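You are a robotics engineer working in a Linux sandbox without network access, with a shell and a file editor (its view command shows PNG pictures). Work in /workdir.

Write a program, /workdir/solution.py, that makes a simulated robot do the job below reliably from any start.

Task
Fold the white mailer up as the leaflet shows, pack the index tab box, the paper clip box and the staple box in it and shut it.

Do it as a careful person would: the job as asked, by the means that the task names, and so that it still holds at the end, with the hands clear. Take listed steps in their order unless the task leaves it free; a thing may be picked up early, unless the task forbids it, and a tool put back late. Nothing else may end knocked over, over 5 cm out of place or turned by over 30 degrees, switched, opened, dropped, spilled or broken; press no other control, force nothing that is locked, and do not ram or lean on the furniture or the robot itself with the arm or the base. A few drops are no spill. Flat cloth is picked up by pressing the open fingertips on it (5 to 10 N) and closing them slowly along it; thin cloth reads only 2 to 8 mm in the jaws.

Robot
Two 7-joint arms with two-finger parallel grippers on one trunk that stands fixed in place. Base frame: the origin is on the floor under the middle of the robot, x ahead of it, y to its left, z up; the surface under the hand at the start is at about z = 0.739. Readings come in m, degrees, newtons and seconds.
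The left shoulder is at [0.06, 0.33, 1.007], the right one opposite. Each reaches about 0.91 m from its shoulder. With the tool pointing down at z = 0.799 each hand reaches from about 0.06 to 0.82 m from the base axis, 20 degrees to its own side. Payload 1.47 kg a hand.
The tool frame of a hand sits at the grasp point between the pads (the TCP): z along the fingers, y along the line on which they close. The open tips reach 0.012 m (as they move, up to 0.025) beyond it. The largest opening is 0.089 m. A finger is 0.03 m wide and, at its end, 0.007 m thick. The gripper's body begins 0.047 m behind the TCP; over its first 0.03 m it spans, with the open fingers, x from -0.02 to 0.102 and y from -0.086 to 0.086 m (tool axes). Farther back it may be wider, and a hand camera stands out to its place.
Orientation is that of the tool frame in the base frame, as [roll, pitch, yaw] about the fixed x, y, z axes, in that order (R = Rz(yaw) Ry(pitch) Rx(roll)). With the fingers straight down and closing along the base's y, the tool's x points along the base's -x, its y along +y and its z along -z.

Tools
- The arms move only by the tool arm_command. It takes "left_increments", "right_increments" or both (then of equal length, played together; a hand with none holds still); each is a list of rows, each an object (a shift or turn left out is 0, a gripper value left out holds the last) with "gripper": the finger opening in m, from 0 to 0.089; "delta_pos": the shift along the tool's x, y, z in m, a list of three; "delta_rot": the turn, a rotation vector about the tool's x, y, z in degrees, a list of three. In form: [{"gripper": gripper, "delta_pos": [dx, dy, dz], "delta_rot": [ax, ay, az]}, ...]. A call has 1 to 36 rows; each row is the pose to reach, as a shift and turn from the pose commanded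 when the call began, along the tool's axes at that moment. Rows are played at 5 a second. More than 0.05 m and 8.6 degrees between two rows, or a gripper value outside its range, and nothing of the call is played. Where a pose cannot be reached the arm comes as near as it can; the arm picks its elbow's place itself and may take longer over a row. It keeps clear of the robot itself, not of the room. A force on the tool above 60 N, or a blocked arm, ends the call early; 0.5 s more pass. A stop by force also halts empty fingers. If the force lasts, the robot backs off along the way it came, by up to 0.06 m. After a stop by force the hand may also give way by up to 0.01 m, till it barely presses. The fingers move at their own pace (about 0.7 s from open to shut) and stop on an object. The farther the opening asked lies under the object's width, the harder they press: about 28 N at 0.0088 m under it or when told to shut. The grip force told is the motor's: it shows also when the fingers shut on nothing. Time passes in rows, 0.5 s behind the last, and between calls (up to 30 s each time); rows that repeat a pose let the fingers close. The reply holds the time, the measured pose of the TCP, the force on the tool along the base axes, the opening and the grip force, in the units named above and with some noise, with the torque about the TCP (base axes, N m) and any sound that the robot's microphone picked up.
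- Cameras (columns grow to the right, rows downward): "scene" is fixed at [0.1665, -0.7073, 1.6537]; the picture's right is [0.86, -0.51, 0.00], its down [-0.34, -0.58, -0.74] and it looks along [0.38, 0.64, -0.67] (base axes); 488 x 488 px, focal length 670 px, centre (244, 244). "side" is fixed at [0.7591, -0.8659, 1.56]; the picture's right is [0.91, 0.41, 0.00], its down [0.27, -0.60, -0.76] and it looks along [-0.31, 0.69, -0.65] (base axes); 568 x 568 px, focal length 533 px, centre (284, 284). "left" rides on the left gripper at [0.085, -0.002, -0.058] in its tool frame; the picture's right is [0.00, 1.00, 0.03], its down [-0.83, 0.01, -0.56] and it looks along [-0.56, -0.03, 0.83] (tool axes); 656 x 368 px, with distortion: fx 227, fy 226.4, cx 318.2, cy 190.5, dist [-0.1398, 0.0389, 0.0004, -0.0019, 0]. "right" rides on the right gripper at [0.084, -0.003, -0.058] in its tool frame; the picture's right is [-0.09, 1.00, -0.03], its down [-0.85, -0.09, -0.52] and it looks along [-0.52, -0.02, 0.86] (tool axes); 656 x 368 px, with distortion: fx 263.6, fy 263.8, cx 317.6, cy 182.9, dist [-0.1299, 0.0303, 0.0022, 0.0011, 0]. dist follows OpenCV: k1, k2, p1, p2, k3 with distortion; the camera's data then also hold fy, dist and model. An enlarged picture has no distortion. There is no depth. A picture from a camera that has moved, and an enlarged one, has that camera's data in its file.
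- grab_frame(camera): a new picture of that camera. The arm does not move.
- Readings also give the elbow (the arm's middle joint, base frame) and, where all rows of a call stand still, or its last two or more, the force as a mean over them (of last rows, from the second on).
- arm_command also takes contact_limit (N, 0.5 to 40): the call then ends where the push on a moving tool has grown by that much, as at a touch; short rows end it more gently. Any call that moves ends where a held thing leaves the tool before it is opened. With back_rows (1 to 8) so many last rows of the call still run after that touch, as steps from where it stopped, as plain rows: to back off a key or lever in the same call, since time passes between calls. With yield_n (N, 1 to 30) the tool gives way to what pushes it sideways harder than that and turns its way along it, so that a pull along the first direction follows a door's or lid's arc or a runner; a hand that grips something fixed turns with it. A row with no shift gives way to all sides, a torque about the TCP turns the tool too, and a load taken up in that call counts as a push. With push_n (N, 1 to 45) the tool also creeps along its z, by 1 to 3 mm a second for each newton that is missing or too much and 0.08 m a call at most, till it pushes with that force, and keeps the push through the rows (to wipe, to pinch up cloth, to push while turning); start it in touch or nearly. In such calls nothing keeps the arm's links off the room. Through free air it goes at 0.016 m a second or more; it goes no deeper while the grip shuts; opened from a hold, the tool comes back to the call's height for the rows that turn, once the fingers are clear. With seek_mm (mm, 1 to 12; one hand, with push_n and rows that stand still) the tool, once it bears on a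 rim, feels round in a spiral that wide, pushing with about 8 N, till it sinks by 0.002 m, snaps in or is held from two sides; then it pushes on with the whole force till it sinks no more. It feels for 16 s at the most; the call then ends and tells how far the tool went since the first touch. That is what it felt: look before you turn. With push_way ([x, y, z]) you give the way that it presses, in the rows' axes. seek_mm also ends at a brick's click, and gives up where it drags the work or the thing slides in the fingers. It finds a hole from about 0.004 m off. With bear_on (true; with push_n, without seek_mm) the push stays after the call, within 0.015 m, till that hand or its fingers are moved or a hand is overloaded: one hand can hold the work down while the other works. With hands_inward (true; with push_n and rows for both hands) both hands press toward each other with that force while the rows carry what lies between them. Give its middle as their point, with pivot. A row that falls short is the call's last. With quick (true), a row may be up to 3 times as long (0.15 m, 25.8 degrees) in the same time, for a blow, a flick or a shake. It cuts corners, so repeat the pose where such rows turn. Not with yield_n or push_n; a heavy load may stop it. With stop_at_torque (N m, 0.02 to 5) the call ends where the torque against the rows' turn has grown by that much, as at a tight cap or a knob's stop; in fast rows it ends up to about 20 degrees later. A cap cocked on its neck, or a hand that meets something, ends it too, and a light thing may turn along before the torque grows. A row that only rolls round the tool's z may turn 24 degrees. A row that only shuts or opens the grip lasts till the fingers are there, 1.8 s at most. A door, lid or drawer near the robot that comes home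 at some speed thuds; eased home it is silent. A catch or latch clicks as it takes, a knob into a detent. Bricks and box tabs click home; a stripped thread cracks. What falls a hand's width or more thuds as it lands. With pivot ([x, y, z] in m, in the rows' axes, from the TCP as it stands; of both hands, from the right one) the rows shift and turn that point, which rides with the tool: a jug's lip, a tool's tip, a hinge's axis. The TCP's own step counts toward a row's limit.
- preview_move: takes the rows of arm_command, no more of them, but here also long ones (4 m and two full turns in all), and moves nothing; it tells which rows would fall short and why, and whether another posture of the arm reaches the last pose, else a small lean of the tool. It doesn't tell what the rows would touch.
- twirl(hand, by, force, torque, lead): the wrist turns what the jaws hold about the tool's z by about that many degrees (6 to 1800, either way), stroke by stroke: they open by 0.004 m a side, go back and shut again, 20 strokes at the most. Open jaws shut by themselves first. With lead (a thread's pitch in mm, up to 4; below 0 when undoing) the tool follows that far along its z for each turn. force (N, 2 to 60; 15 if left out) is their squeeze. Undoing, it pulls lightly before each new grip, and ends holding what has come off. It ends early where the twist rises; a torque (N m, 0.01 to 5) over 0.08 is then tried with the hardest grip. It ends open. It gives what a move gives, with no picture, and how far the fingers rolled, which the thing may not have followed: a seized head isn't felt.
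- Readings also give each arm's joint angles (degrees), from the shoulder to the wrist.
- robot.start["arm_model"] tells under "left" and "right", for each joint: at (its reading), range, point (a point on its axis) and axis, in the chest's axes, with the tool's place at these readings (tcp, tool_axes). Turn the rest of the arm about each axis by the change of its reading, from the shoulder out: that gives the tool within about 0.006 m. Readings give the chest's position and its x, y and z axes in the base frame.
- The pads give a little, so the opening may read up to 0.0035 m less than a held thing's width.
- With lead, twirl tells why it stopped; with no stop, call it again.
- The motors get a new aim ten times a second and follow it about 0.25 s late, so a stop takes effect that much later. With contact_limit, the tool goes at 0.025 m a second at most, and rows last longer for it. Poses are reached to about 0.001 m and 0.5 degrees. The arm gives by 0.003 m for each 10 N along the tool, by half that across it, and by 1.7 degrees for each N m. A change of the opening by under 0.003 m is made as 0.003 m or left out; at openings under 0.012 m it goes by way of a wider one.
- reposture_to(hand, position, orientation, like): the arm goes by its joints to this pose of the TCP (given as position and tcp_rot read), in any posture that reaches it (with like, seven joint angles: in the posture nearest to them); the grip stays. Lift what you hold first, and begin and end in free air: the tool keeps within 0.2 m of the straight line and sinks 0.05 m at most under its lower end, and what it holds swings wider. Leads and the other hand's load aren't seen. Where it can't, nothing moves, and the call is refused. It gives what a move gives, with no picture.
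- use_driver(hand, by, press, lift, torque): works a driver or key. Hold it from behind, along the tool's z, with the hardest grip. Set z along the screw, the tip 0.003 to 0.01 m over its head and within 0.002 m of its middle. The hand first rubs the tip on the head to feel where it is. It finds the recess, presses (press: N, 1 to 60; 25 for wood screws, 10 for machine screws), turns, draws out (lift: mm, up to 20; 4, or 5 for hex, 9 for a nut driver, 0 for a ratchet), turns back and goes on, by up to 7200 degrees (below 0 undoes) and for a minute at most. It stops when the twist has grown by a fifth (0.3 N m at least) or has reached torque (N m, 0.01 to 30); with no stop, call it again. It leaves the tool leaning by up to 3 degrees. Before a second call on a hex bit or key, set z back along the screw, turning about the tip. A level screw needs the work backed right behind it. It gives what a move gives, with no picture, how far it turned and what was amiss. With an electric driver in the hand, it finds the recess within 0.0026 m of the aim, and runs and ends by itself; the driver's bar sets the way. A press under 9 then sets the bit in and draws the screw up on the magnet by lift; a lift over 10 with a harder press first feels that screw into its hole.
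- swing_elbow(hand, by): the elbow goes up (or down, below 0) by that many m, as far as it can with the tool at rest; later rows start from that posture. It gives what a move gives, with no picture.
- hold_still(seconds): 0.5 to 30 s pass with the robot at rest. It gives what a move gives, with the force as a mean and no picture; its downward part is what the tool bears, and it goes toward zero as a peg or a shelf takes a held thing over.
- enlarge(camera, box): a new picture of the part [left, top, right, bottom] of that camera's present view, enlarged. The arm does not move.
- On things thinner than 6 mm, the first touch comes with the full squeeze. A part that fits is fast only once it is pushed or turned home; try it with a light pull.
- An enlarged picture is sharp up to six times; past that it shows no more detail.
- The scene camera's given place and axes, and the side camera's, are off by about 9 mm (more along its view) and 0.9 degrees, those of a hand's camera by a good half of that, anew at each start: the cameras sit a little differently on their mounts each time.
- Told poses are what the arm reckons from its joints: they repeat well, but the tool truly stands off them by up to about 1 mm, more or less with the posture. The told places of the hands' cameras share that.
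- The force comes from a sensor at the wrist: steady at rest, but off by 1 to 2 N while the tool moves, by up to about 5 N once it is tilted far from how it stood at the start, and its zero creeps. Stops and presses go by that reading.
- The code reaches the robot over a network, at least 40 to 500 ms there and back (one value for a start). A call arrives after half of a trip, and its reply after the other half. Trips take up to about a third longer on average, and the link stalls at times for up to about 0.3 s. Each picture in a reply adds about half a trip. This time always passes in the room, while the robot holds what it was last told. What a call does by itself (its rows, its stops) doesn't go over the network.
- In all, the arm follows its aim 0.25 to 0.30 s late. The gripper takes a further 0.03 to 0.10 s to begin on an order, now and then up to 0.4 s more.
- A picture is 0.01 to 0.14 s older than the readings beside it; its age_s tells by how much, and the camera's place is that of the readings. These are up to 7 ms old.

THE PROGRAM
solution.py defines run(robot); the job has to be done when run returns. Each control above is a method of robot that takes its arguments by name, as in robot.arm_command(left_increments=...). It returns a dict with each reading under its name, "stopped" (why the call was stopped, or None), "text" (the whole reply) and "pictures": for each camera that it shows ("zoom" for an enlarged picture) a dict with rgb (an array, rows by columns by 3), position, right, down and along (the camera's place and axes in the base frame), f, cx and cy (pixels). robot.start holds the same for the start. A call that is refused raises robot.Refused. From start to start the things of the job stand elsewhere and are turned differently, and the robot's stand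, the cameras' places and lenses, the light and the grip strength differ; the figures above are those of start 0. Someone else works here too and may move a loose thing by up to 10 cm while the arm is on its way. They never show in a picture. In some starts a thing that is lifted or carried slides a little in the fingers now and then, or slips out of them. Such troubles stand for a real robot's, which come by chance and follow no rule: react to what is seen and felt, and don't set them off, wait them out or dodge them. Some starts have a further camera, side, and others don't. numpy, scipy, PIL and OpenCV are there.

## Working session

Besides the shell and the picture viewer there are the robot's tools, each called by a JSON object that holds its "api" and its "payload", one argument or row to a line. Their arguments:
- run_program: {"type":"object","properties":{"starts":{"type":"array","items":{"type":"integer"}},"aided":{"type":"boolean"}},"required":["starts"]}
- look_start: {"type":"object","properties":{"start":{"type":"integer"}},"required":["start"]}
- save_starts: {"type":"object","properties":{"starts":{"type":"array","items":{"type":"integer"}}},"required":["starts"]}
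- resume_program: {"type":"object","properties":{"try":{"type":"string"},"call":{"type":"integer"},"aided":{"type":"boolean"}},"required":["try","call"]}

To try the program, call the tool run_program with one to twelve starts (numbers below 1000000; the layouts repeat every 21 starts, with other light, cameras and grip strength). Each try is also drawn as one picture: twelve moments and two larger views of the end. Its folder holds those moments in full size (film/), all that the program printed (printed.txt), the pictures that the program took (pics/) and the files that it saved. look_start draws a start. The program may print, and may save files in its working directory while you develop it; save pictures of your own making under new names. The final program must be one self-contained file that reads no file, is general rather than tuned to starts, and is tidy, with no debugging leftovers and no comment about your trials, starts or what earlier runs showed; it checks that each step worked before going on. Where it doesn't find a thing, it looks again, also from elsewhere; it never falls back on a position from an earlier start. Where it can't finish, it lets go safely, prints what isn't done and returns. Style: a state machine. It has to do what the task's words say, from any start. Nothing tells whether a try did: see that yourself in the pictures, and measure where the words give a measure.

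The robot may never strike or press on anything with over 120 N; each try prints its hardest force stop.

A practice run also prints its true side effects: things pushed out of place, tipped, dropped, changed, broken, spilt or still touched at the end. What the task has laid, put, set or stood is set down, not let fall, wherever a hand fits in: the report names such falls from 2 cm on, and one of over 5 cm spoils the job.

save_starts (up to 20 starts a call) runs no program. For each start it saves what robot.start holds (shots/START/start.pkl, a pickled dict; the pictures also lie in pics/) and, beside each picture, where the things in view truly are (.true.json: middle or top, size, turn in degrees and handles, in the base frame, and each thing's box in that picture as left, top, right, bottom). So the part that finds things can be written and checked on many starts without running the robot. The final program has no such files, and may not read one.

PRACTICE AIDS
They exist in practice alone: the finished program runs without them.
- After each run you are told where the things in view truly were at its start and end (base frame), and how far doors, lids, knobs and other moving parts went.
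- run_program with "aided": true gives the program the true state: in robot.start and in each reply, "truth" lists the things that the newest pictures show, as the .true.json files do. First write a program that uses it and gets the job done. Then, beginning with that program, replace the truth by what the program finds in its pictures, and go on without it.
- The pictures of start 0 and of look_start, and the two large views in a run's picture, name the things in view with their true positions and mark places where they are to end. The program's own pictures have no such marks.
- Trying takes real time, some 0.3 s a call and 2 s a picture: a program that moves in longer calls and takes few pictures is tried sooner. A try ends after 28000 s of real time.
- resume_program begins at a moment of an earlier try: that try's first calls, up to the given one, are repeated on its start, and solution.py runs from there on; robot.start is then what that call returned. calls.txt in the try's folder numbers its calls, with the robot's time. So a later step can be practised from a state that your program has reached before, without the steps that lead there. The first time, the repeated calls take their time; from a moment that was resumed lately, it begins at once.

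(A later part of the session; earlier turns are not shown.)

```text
truly, at the end (base frame, m): white mailer middle [0.432, 0.002, 0.736], turned 89.0 degrees; index tab box middle [0.428, 0.002, 0.746], turned 0.0 degrees; white mailer inside top [0.428, 0.002, 0.737], turned 89.0 degrees; paper clip box middle [0.427, 0.002, 0.763], turned 179.0 degrees; staple box middle [0.429, 0.001, 0.779], turned -1.0 degrees; white mailer left wall top middle [0.431, -0.088, 0.801], turned to 94.0 degrees (shut 90.0, open 0.0); white mailer right wall top middle [0.433, 0.092, 0.801], turned to 92.9 degrees (shut 90.0, open 0.0); white mailer left front ear middle [0.461, -0.088, 0.767], turned to 89.5 degrees (shut 90.0, open 0.0); white mailer right front ear middle [0.464, 0.092, 0.767], turned to 89.5 degrees (shut 90.0, open 0.0); white mailer left outer wall middle [0.431, -0.091, 0.769], turned to 89.6 degrees (shut 90.0, open 0.0); white mailer right outer wall middle [0.433, 0.096, 0.769], turned to 89.6 degrees (shut 90.0, open 0.0); white mailer left inner wall middle [0.431, -0.084, 0.769], turned to 85.6 degrees (shut 90.0, open 0.0); white mailer left lid wing middle [0.43, -0.08, 0.775], turned to 88.8 degrees (shut 90.0, open 0.0); white mailer right inner wall middle [0.433, 0.089, 0.769], turned to 86.5 degrees (shut 90.0, open 0.0); white mailer right lid wing middle [0.432, 0.085, 0.775], turned to 89.1 degrees (shut 90.0, open 0.0); white mailer left back ear middle [0.401, -0.088, 0.767], turned to 89.5 degrees (shut 90.0, open 0.0)
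truly, parts that move: white mailer front wall turns from 90 (shut) to 0 (open) degrees: 0 at the start, 0 to 145.6 on the way, 89.2 at the end; white mailer left lid wing turns from 90 (shut) to 0 (open) degrees: 0 at the start, 0 to 96.2 on the way, 88.8 at the end; white mailer left front ear turns from 90 (shut) to 0 (open) degrees: -0 at the start, -20.6 to 172 on the way, 89.5 at the end; white mailer left back ear turns from 90 (shut) to 0 (open) degrees: 0 at the start, -20 to 170.4 on the way, 89.5 at the end; white mailer right front ear turns from 90 (shut) to 0 (open) degrees: -0 at the start, -20.6 to 172 on the way, 89.5 at the end; white mailer left inner wall turns from 90 (shut) to 0 (open) degrees: 0 at the start, 0 to 107.4 on the way, 85.6 at the end; white mailer left wall top turns from 90 (shut) to 0 (open) degrees: 0 at the start, 0 to 99.2 on the way, 94 at the end; white mailer left outer wall turns from 90 (shut) to 0 (open) degrees: -0 at the start, -0.1 to 90.5 on the way, 89.6 at the end
The mailer is folded, packed and shut.

start 315: the program ran to its end; ended at 965 s after 590 calls; force stops 0; side effects: none; picture: runs/114_start315/film.png
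truly, at the start (base frame, m): white mailer middle [0.637, -0.007, 0.741], turned 119.0 degrees; index tab box middle [0.604, -0.235, 0.748], turned 167.0 degrees; white mailer inside top [0.633, -0.009, 0.742], turned 119.0 degrees; paper clip box middle [0.72, -0.268, 0.748], turned 164.0 degrees; staple box middle [0.624, 0.3, 0.747], turned 29.0 degrees; white mailer left lid wing middle [0.537, -0.183, 0.741], turned to 0.0 degrees (shut 90.0, open 0.0); white mailer right back ear middle [0.508, 0.052, 0.741], turned to 0.0 degrees (shut 90.0, open 0.0); white mailer right inner wall middle [0.543, 0.166, 0.741], turned to 0.0 degrees (shut 90.0, open 0.0); white mailer right wall top middle [0.559, 0.135, 0.741], turned to 0.0 degrees (shut 90.0, open 0.0); white mailer right lid wing middle [0.436, 0.004, 0.741], turned to 0.0 degrees (shut 90.0, open 0.0); white mailer left back ear middle [0.617, -0.148, 0.741], turned to 0.0 degrees (shut 90.0, open 0.0); white mailer right outer wall middle [0.577, 0.103, 0.741], turned to -0.0 degrees (shut 90.0, open 0.0); white mailer lid middle [0.486, -0.09, 0.741], turned to -0.0 degrees (shut 90.0, open 0.0); white mailer tuck flap middle [0.415, -0.128, 0.741], turned to -0.0 degrees (shut 90.0, open 0.0); white mailer left inner wall middle [0.731, -0.18, 0.741], turned to 0.0 degrees (shut 90.0, open 0.0); white mailer left wall top middle [0.714, -0.15, 0.741], turned to 0.0 degrees (shut 90.0, open 0.0)
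truly, at the end (base frame, m): white mailer middle [0.431, -0.001, 0.741], turned 90.0 degrees; index tab box middle [0.428, -0.001, 0.751], turned 179.0 degrees; white mailer inside top [0.427, -0.001, 0.742], turned 90.0 degrees; paper clip box middle [0.429, 0.0, 0.768], turned 179.0 degrees; staple box middle [0.428, 0.0, 0.784], turned 0.0 degrees; white mailer left wall top middle [0.431, -0.091, 0.806], turned to 93.8 degrees (shut 90.0, open 0.0); white mailer right wall top middle [0.431, 0.089, 0.806], turned to 92.7 degrees (shut 90.0, open 0.0); white mailer left front ear middle [0.461, -0.091, 0.772], turned to 89.5 degrees (shut 90.0, open 0.0); white mailer right front ear middle [0.462, 0.089, 0.772], turned to 89.5 degrees (shut 90.0, open 0.0); white mailer left outer wall middle [0.431, -0.095, 0.774], turned to 89.6 degrees (shut 90.0, open 0.0); white mailer right outer wall middle [0.431, 0.092, 0.774], turned to 89.6 degrees (shut 90.0, open 0.0); white mailer left inner wall middle [0.431, -0.088, 0.774], turned to 85.6 degrees (shut 90.0, open 0.0); white mailer left lid wing middle [0.429, -0.084, 0.78], turned to 89.0 degrees (shut 90.0, open 0.0); white mailer right inner wall middle [0.431, 0.085, 0.774], turned to 86.6 degrees (shut 90.0, open 0.0); white mailer right lid wing middle [0.43, 0.081, 0.78], turned to 89.1 degrees (shut 90.0, open 0.0); white mailer left back ear middle [0.401, -0.091, 0.772], turned to 89.5 degrees (shut 90.0, open 0.0)
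truly, parts that move: white mailer left lid wing turns from 90 (shut) to 0 (open) degrees: 0 at the start, -0.4 to 97 on the way, 89 at the end; white mailer right back ear turns from 90 (shut) to 0 (open) degrees: 0 at the start, -16.6 to 172 on the way, 89.5 at the end; white mailer right inner wall turns from 90 (shut) to 0 (open) degrees: 0 at the start, 0 to 110 on the way, 86.6 at the end; white mailer right wall top turns from 90 (shut) to 0 (open) degrees: 0 at the start, 0 to 99 on the way, 92.7 at the end; white mailer right lid wing turns from 90 (shut) to 0 (open) degrees: 0 at the start, 0 to 97.5 on the way, 89.1 at the end; white mailer left back ear turns from 90 (shut) to 0 (open) degrees: 0 at the start, -16.6 to 170.8 on the way, 89.5 at the end; white mailer right outer wall turns from 90 (shut) to 0 (open) degrees: -0 at the start, -0.1 to 90.4 on the way, 89.6 at the end; white mailer lid turns from 90 (shut) to 0 (open) degrees: -0 at the start, -8.1 to 91.4 on the way, 91.4 at the end
Could not lift the back wall: it has slipped off the finger.
The mailer is folded, packed and shut.

start 316: the program ran to its end; ended at 926 s after 540 calls; force stops 0; side effects: none; picture: runs/114_start316/film.png
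truly, at the start (base frame, m): white mailer middle [0.577, -0.094, 0.745], turned 62.0 degrees; index tab box middle [0.614, -0.349, 0.751], turned 115.0 degrees; white mailer inside top [0.574, -0.092, 0.746], turned 62.0 degrees; paper clip box middle [0.732, -0.202, 0.753], turned -155.0 degrees; staple box middle [0.749, 0.296, 0.752], turned 57.0 degrees; white mailer right lid wing middle [0.477, 0.081, 0.745], turned to 0.0 degrees (shut 90.0, open 0.0); white mailer tuck flap middle [0.355, 0.027, 0.745], turned to -0.0 degrees (shut 90.0, open 0.0); white mailer right back ear middle [0.556, 0.047, 0.745], turned to 0.0 degrees (shut 90.0, open 0.0); white mailer lid middle [0.426, -0.012, 0.745], turned to -0.0 degrees (shut 90.0, open 0.0); white mailer back wall middle [0.501, -0.052, 0.745], turned to -0.0 degrees (shut 90.0, open 0.0); white mailer right outer wall middle [0.637, 0.017, 0.745], turned to -0.0 degrees (shut 90.0, open 0.0); white mailer right wall top middle [0.654, 0.049, 0.745], turned to 0.0 degrees (shut 90.0, open 0.0); white mailer left back ear middle [0.448, -0.153, 0.745], turned to 0.0 degrees (shut 90.0, open 0.0); white mailer left inner wall middle [0.483, -0.267, 0.745], turned to 0.0 degrees (shut 90.0, open 0.0); white mailer left wall top middle [0.5, -0.236, 0.745], turned to 0.0 degrees (shut 90.0, open 0.0); white mailer right inner wall middle [0.671, 0.08, 0.745], turned to 0.0 degrees (shut 90.0, open 0.0)
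truly, at the end (base frame, m): white mailer middle [0.43, 0.0, 0.745], turned 90.0 degrees; index tab box middle [0.428, 0.001, 0.754], turned 179.0 degrees; white mailer inside top [0.426, 0.0, 0.746], turned 90.0 degrees; paper clip box middle [0.426, -0.001, 0.772], turned 180.0 degrees; staple box middle [0.428, 0.001, 0.789], turned -180.0 degrees; white mailer left wall top middle [0.43, -0.09, 0.81], turned to 94.3 degrees (shut 90.0, open 0.0); white mailer right wall top middle [0.431, 0.09, 0.81], turned to 93.0 degrees (shut 90.0, open 0.0); white mailer left front ear middle [0.46, -0.09, 0.776], turned to 89.5 degrees (shut 90.0, open 0.0); white mailer right front ear middle [0.461, 0.09, 0.776], turned to 89.5 degrees (shut 90.0, open 0.0); white mailer left outer wall middle [0.43, -0.093, 0.778], turned to 89.6 degrees (shut 90.0, open 0.0); white mailer right outer wall middle [0.431, 0.094, 0.778], turned to 89.6 degrees (shut 90.0, open 0.0); white mailer left inner wall middle [0.43, -0.087, 0.778], turned to 85.4 degrees (shut 90.0, open 0.0); white mailer left lid wing middle [0.429, -0.082, 0.784], turned to 88.7 degrees (shut 90.0, open 0.0); white mailer right inner wall middle [0.431, 0.086, 0.778], turned to 86.4 degrees (shut 90.0, open 0.0); white mailer right lid wing middle [0.429, 0.082, 0.784], turned to 89.1 degrees (shut 90.0, open 0.0); white mailer left back ear middle [0.4, -0.09, 0.776], turned to 89.5 degrees (shut 90.0, open 0.0)
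truly, parts that move: white mailer right lid wing turns from 90 (shut) to 0 (open) degrees: 0 at the start, 0 to 97.4 on the way, 89.1 at the end; white mailer tuck flap turns from 90 (shut) to 0 (open) degrees: -0 at the start, -1.6 to 109.6 on the way, 88.2 at the end; white mailer right back ear turns from 90 (shut) to 0 (open) degrees: 0 at the start, -20.6 to 156.1 on the way, 89.5 at the end; white mailer lid turns from 90 (shut) to 0 (open) degrees: -0 at the start, -8.8 to 91.4 on the way, 91.4 at the end; white mailer back wall turns from 90 (shut) to 0 (open) degrees: -0 at the start, -0 to 145.3 on the way, 91.2 at the end; white mailer right outer wall turns from 90 (shut) to 0 (open) degrees: -0 at the start, -0.3 to 90.4 on the way, 89.6 at the end; white mailer right wall top turns from 90 (shut) to 0 (open) degrees: 0 at the start, 0 to 98.1 on the way, 93 at the end; white mailer left back ear turns from 90 (shut) to 0 (open) degrees: 0 at the start, -20.6 to 168.8 on the way, 89.5 at the end
The mailer is folded, packed and shut.

start 317: the program ran to its end; ended at 839 s after 537 calls; force stops 0; side effects: none; picture: runs/114_start317/film.png
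truly, at the start (base frame, m): white mailer middle [0.675, 0.019, 0.75], turned 116.0 degrees; index tab box middle [0.771, -0.277, 0.757], turned -175.0 degrees; white mailer inside top [0.672, 0.018, 0.752], turned 116.0 degrees; paper clip box middle [0.654, 0.344, 0.758], turned 121.0 degrees; staple box middle [0.622, -0.222, 0.757], turned -146.0 degrees; white mailer right lid wing middle [0.475, 0.039, 0.75], turned to 0.0 degrees (shut 90.0, open 0.0); white mailer right back ear middle [0.549, 0.084, 0.75], turned to 0.0 degrees (shut 90.0, open 0.0); white mailer left lid wing middle [0.568, -0.151, 0.75], turned to 0.0 degrees (shut 90.0, open 0.0); white mailer right inner wall middle [0.588, 0.196, 0.75], turned to 0.0 degrees (shut 90.0, open 0.0); white mailer right wall top middle [0.604, 0.165, 0.75], turned to 0.0 degrees (shut 90.0, open 0.0); white mailer right outer wall middle [0.62, 0.132, 0.75], turned to -0.0 degrees (shut 90.0, open 0.0); white mailer left back ear middle [0.649, -0.12, 0.75], turned to 0.0 degrees (shut 90.0, open 0.0); white mailer lid middle [0.522, -0.056, 0.75], turned to -0.0 degrees (shut 90.0, open 0.0); white mailer left inner wall middle [0.762, -0.158, 0.75], turned to 0.0 degrees (shut 90.0, open 0.0); white mailer back wall middle [0.598, -0.019, 0.75], turned to -0.0 degrees (shut 90.0, open 0.0); white mailer left wall top middle [0.747, -0.126, 0.75], turned to 0.0 degrees (shut 90.0, open 0.0)
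truly, at the end (base frame, m): white mailer middle [0.438, -0.002, 0.75], turned 89.0 degrees; index tab box middle [0.434, -0.002, 0.76], turned 179.0 degrees; white mailer inside top [0.434, -0.002, 0.752], turned 89.0 degrees; paper clip box middle [0.433, -0.001, 0.776], turned 179.0 degrees; staple box middle [0.434, -0.001, 0.792], turned 179.0 degrees; white mailer left wall top middle [0.437, -0.092, 0.815], turned to 94.1 degrees (shut 90.0, open 0.0); white mailer right wall top middle [0.438, 0.089, 0.815], turned to 92.9 degrees (shut 90.0, open 0.0); white mailer left front ear middle [0.467, -0.092, 0.782], turned to 89.5 degrees (shut 90.0, open 0.0); white mailer right front ear middle [0.469, 0.088, 0.782], turned to 89.5 degrees (shut 90.0, open 0.0); white mailer left outer wall middle [0.437, -0.095, 0.783], turned to 89.6 degrees (shut 90.0, open 0.0); white mailer right outer wall middle [0.438, 0.092, 0.783], turned to 89.6 degrees (shut 90.0, open 0.0); white mailer left inner wall middle [0.437, -0.088, 0.783], turned to 85.6 degrees (shut 90.0, open 0.0); white mailer left lid wing middle [0.435, -0.084, 0.789], turned to 88.7 degrees (shut 90.0, open 0.0); white mailer right inner wall middle [0.438, 0.085, 0.783], turned to 86.5 degrees (shut 90.0, open 0.0); white mailer right lid wing middle [0.437, 0.081, 0.789], turned to 89.1 degrees (shut 90.0, open 0.0); white mailer left back ear middle [0.407, -0.091, 0.781], turned to 89.5 degrees (shut 90.0, open 0.0)
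truly, parts that move: white mailer right lid wing turns from 90 (shut) to 0 (open) degrees: 0 at the start, 0 to 97.3 on the way, 89.1 at the end; white mailer right back ear turns from 90 (shut) to 0 (open) degrees: 0 at the start, -18.4 to 172 on the way, 89.5 at the end; white mailer left lid wing turns from 90 (shut) to 0 (open) degrees: 0 at the start, 0 to 97.1 on the way, 88.7 at the end; white mailer right inner wall turns from 90 (shut) to 0 (open) degrees: 0 at the start, 0 to 110.3 on the way, 86.5 at the end; white mailer right wall top turns from 90 (shut) to 0 (open) degrees: 0 at the start, 0 to 98.3 on the way, 92.9 at the end; white mailer right outer wall turns from 90 (shut) to 0 (open) degrees: -0 at the start, -0.1 to 90.4 on the way, 89.6 at the end; white mailer left back ear turns from 90 (shut) to 0 (open) degrees: 0 at the start, -18.4 to 168.3 on the way, 89.5 at the end; white mailer lid turns from 90 (shut) to 0 (open) degrees: -0 at the start, -8.5 to 91.4 on the way, 91.4 at the end
The mailer is folded, packed and shut.

start 318: the program ran to its end; ended at 793 s after 550 calls; force stops 0; side effects: none; picture: runs/114_start318/film.png
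truly, at the start (base frame, m): white mailer middle [0.615, -0.018, 0.738], turned 111.0 degrees; index tab box middle [0.648, -0.339, 0.745], turned -50.0 degrees; white mailer inside top [0.611, -0.019, 0.74], turned 111.0 degrees; paper clip box middle [0.497, 0.319, 0.745], turned -104.0 degrees; staple box middle [0.574, -0.254, 0.744], turned 93.0 degrees; white mailer left lid wing middle [0.493, -0.178, 0.738], turned to 0.0 degrees (shut 90.0, open 0.0); white mailer left back ear middle [0.576, -0.154, 0.738], turned to 0.0 degrees (shut 90.0, open 0.0); white mailer tuck flap middle [0.379, -0.108, 0.738], turned to -0.0 degrees (shut 90.0, open 0.0); white mailer right back ear middle [0.495, 0.058, 0.738], turned to 0.0 degrees (shut 90.0, open 0.0); white mailer lid middle [0.455, -0.079, 0.738], turned to -0.0 degrees (shut 90.0, open 0.0); white mailer right lid wing middle [0.417, 0.02, 0.738], turned to 0.0 degrees (shut 90.0, open 0.0); white mailer right wall top middle [0.557, 0.134, 0.738], turned to 0.0 degrees (shut 90.0, open 0.0); white mailer right inner wall middle [0.545, 0.166, 0.738], turned to 0.0 degrees (shut 90.0, open 0.0); white mailer right outer wall middle [0.57, 0.1, 0.738], turned to -0.0 degrees (shut 90.0, open 0.0); white mailer back wall middle [0.534, -0.049, 0.738], turned to -0.0 degrees (shut 90.0, open 0.0); white mailer left wall top middle [0.673, -0.169, 0.738], turned to 0.0 degrees (shut 90.0, open 0.0)
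truly, at the end (base frame, m): white mailer middle [0.443, 0.0, 0.738], turned 89.0 degrees; white mailer inside top [0.439, 0.0, 0.74], turned 89.0 degrees; paper clip box middle [0.442, -0.002, 0.765], turned 178.0 degrees; staple box middle [0.442, -0.001, 0.781], turned -2.0 degrees; white mailer left wall top middle [0.442, -0.09, 0.803], turned to 93.8 degrees (shut 90.0, open 0.0); white mailer right wall top middle [0.445, 0.09, 0.803], turned to 93.2 degrees (shut 90.0, open 0.0); white mailer left front ear middle [0.472, -0.091, 0.77], turned to 89.5 degrees (shut 90.0, open 0.0); white mailer right front ear middle [0.475, 0.09, 0.77], turned to 89.5 degrees (shut 90.0, open 0.0); white mailer left outer wall middle [0.442, -0.094, 0.771], turned to 89.6 degrees (shut 90.0, open 0.0); white mailer right outer wall middle [0.445, 0.094, 0.771], turned to 89.6 degrees (shut 90.0, open 0.0); white mailer left inner wall middle [0.442, -0.086, 0.771], turned to 85.6 degrees (shut 90.0, open 0.0); white mailer left lid wing middle [0.441, -0.082, 0.777], turned to 89.0 degrees (shut 90.0, open 0.0); white mailer right inner wall middle [0.445, 0.086, 0.771], turned to 86.2 degrees (shut 90.0, open 0.0); white mailer right lid wing middle [0.443, 0.082, 0.777], turned to 89.1 degrees (shut 90.0, open 0.0); white mailer left back ear middle [0.412, -0.09, 0.769], turned to 89.5 degrees (shut 90.0, open 0.0); white mailer right back ear middle [0.415, 0.091, 0.769], turned to 89.5 degrees (shut 90.0, open 0.0)
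truly, parts that move: white mailer left lid wing turns from 90 (shut) to 0 (open) degrees: 0 at the start, 0 to 97.5 on the way, 89 at the end; white mailer left back ear turns from 90 (shut) to 0 (open) degrees: 0 at the start, -21.1 to 168.2 on the way, 89.5 at the end; white mailer tuck flap turns from 90 (shut) to 0 (open) degrees: -0 at the start, -1.7 to 110.6 on the way, 88.2 at the end; white mailer right back ear turns from 90 (shut) to 0 (open) degrees: 0 at the start, -21.1 to 157.6 on the way, 89.5 at the end; white mailer lid turns from 90 (shut) to 0 (open) degrees: -0 at the start, -9.6 to 91.4 on the way, 91.4 at the end; white mailer right lid wing turns from 90 (shut) to 0 (open) degrees: 0 at the start, -0.4 to 96.6 on the way, 89.1 at the end; white mailer right wall top turns from 90 (shut) to 0 (open) degrees: 0 at the start, 0 to 98.8 on the way, 93.2 at the end; white mailer right inner wall turns from 90 (shut) to 0 (open) degrees: 0 at the start, 0 to 103.4 on the way, 86.2 at the end
The mailer is folded, packed and shut.

start 319: the program ran to its end; ended at 873 s after 591 calls; force stops 0; side effects: none; picture: runs/114_start319/film.png
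truly, at the start (base frame, m): white mailer middle [0.602, -0.057, 0.734], turned 32.0 degrees; index tab box middle [0.856, -0.114, 0.741], turned 180.0 degrees; white mailer inside top [0.6, -0.053, 0.736], turned 32.0 degrees; paper clip box middle [0.651, 0.346, 0.74], turned -43.0 degrees; staple box middle [0.561, -0.268, 0.74], turned 118.0 degrees; white mailer left inner wall middle [0.435, -0.162, 0.734], turned to 0.0 degrees (shut 90.0, open 0.0); white mailer tuck flap middle [0.468, 0.157, 0.734], turned to -0.0 degrees (shut 90.0, open 0.0); white mailer left wall top middle [0.465, -0.143, 0.734], turned to 0.0 degrees (shut 90.0, open 0.0); white mailer lid middle [0.511, 0.088, 0.734], turned to -0.0 degrees (shut 90.0, open 0.0); white mailer left lid wing middle [0.421, 0.032, 0.734], turned to 0.0 degrees (shut 90.0, open 0.0); white mailer left outer wall middle [0.495, -0.124, 0.734], turned to -0.0 degrees (shut 90.0, open 0.0); white mailer left front ear middle [0.551, -0.189, 0.734], turned to -0.0 degrees (shut 90.0, open 0.0); white mailer back wall middle [0.556, 0.017, 0.734], turned to -0.0 degrees (shut 90.0, open 0.0); white mailer right lid wing middle [0.6, 0.145, 0.734], turned to 0.0 degrees (shut 90.0, open 0.0); white mailer left back ear middle [0.46, -0.045, 0.734], turned to 0.0 degrees (shut 90.0, open 0.0); white mailer right back ear middle [0.653, 0.076, 0.734], turned to 0.0 degrees (shut 90.0, open 0.0)
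truly, at the end (base frame, m): white mailer middle [0.445, -0.002, 0.734], turned 90.0 degrees; index tab box middle [0.438, -0.002, 0.744], turned -180.0 degrees; white mailer inside top [0.441, -0.002, 0.736], turned 90.0 degrees; staple box middle [0.444, -0.002, 0.775], turned 180.0 degrees; white mailer left wall top middle [0.445, -0.092, 0.799], turned to 93.9 degrees (shut 90.0, open 0.0); white mailer right wall top middle [0.444, 0.088, 0.799], turned to 91.6 degrees (shut 90.0, open 0.0); white mailer left front ear middle [0.476, -0.092, 0.766], turned to 89.5 degrees (shut 90.0, open 0.0); white mailer right front ear middle [0.475, 0.088, 0.766], turned to 89.5 degrees (shut 90.0, open 0.0); white mailer left outer wall middle [0.445, -0.096, 0.767], turned to 89.6 degrees (shut 90.0, open 0.0); white mailer right outer wall middle [0.444, 0.091, 0.767], turned to 89.6 degrees (shut 90.0, open 0.0); white mailer left inner wall middle [0.445, -0.089, 0.767], turned to 85.7 degrees (shut 90.0, open 0.0); white mailer left lid wing middle [0.444, -0.085, 0.773], turned to 88.8 degrees (shut 90.0, open 0.0); white mailer right inner wall middle [0.444, 0.084, 0.767], turned to 87.7 degrees (shut 90.0, open 0.0); white mailer right lid wing middle [0.443, 0.08, 0.773], turned to 89.1 degrees (shut 90.0, open 0.0); white mailer left back ear middle [0.416, -0.092, 0.765], turned to 89.5 degrees (shut 90.0, open 0.0); white mailer right back ear middle [0.415, 0.088, 0.765], turned to 89.5 degrees (shut 90.0, open 0.0)
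truly, parts that move: white mailer left inner wall turns from 90 (shut) to 0 (open) degrees: 0 at the start, 0 to 109.7 on the way, 85.7 at the end; white mailer tuck flap turns from 90 (shut) to 0 (open) degrees: -0 at the start, -2 to 111.5 on the way, 88.2 at the end; white mailer left wall top turns from 90 (shut) to 0 (open) degrees: 0 at the start, 0 to 99.3 on the way, 93.9 at the end; white mailer lid turns from 90 (shut) to 0 (open) degrees: -0 at the start, -8.5 to 91.4 on the way, 91.4 at the end; white mailer left lid wing turns from 90 (shut) to 0 (open) degrees: 0 at the start, 0 to 97.7 on the way, 88.8 at the end; white mailer left outer wall turns from 90 (shut) to 0 (open) degrees: -0 at the start, -0.6 to 90.5 on the way, 89.6 at the end; white mailer left front ear turns from 90 (shut) to 0 (open) degrees: -0 at the start, -21.2 to 172 on the way, 89.5 at the end; white mailer back wall turns from 90 (shut) to 0 (open) degrees: -0 at the start, -0 to 144.5 on the way, 91.2 at the end
The mailer is folded, packed and shut.

start 320: the program ran to its end; ended at 972 s after 645 calls; force stops 0; side effects: none; picture: runs/114_start320/film.png
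truly, at the start (base frame, m): white mailer middle [0.54, -0.046, 0.751], turned -68.0 degrees; index tab box middle [0.886, -0.343, 0.757], turned 169.0 degrees; white mailer inside top [0.543, -0.045, 0.753], turned -68.0 degrees; paper clip box middle [0.524, 0.33, 0.758], turned -17.0 degrees; staple box middle [0.415, -0.259, 0.758], turned -91.0 degrees; white mailer left front ear middle [0.418, 0.027, 0.751], turned to -0.0 degrees (shut 90.0, open 0.0); white mailer left inner wall middle [0.465, 0.136, 0.751], turned to 0.0 degrees (shut 90.0, open 0.0); white mailer left wall top middle [0.478, 0.104, 0.751], turned to 0.0 degrees (shut 90.0, open 0.0); white mailer left outer wall middle [0.492, 0.071, 0.751], turned to -0.0 degrees (shut 90.0, open 0.0); white mailer right front ear middle [0.504, -0.184, 0.751], turned to -0.0 degrees (shut 90.0, open 0.0); white mailer front wall middle [0.46, -0.079, 0.751], turned to 0.0 degrees (shut 90.0, open 0.0); white mailer left back ear middle [0.575, 0.092, 0.751], turned to 0.0 degrees (shut 90.0, open 0.0); white mailer right outer wall middle [0.587, -0.163, 0.751], turned to -0.0 degrees (shut 90.0, open 0.0); white mailer right wall top middle [0.601, -0.196, 0.751], turned to 0.0 degrees (shut 90.0, open 0.0); white mailer right inner wall middle [0.614, -0.228, 0.751], turned to 0.0 degrees (shut 90.0, open 0.0); white mailer back wall middle [0.62, -0.013, 0.751], turned to -0.0 degrees (shut 90.0, open 0.0)
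truly, at the end (base frame, m): white mailer middle [0.442, -0.003, 0.751], turned 89.0 degrees; index tab box middle [0.434, -0.003, 0.76], turned 179.0 degrees; white mailer inside top [0.438, -0.003, 0.753], turned 89.0 degrees; paper clip box middle [0.437, -0.004, 0.777], turned -2.0 degrees; white mailer left wall top middle [0.44, -0.093, 0.816], turned to 94.6 degrees (shut 90.0, open 0.0); white mailer right wall top middle [0.443, 0.087, 0.816], turned to 92.7 degrees (shut 90.0, open 0.0); white mailer left front ear middle [0.47, -0.094, 0.783], turned to 89.5 degrees (shut 90.0, open 0.0); white mailer right front ear middle [0.474, 0.086, 0.783], turned to 89.5 degrees (shut 90.0, open 0.0); white mailer left outer wall middle [0.44, -0.097, 0.784], turned to 89.6 degrees (shut 90.0, open 0.0); white mailer right outer wall middle [0.443, 0.09, 0.784], turned to 89.6 degrees (shut 90.0, open 0.0); white mailer left inner wall middle [0.44, -0.09, 0.784], turned to 85.8 degrees (shut 90.0, open 0.0); white mailer left lid wing middle [0.439, -0.086, 0.79], turned to 88.0 degrees (shut 90.0, open 0.0); white mailer right inner wall middle [0.443, 0.083, 0.784], turned to 86.7 degrees (shut 90.0, open 0.0); white mailer right lid wing middle [0.442, 0.079, 0.79], turned to 89.1 degrees (shut 90.0, open 0.0); white mailer left back ear middle [0.41, -0.093, 0.782], turned to 89.5 degrees (shut 90.0, open 0.0); white mailer right back ear middle [0.414, 0.088, 0.782], turned to 89.5 degrees (shut 90.0, open 0.0)
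truly, parts that move: white mailer left front ear turns from 90 (shut) to 0 (open) degrees: -0 at the start, -19.4 to 172 on the way, 89.5 at the end; white mailer left inner wall turns from 90 (shut) to 0 (open) degrees: 0 at the start, 0 to 109 on the way, 85.8 at the end; white mailer left wall top turns from 90 (shut) to 0 (open) degrees: 0 at the start, -0.1 to 99.1 on the way, 94.6 at the end; white mailer left outer wall turns from 90 (shut) to 0 (open) degrees: -0 at the start, -0.7 to 90.5 on the way, 89.6 at the end; white mailer right front ear turns from 90 (shut) to 0 (open) degrees: -0 at the start, -19.4 to 172 on the way, 89.5 at the end; white mailer front wall turns from 90 (shut) to 0 (open) degrees: 0 at the start, 0 to 145.1 on the way, 89.2 at the end; white mailer left back ear turns from 90 (shut) to 0 (open) degrees: 0 at the start, -20.6 to 171.1 on the way, 89.5 at the end; white mailer right outer wall turns from 90 (shut) to 0 (open) degrees: -0 at the start, -0.1 to 90.4 on the way, 89.6 at the end
The mailer is folded, packed and shut.
```

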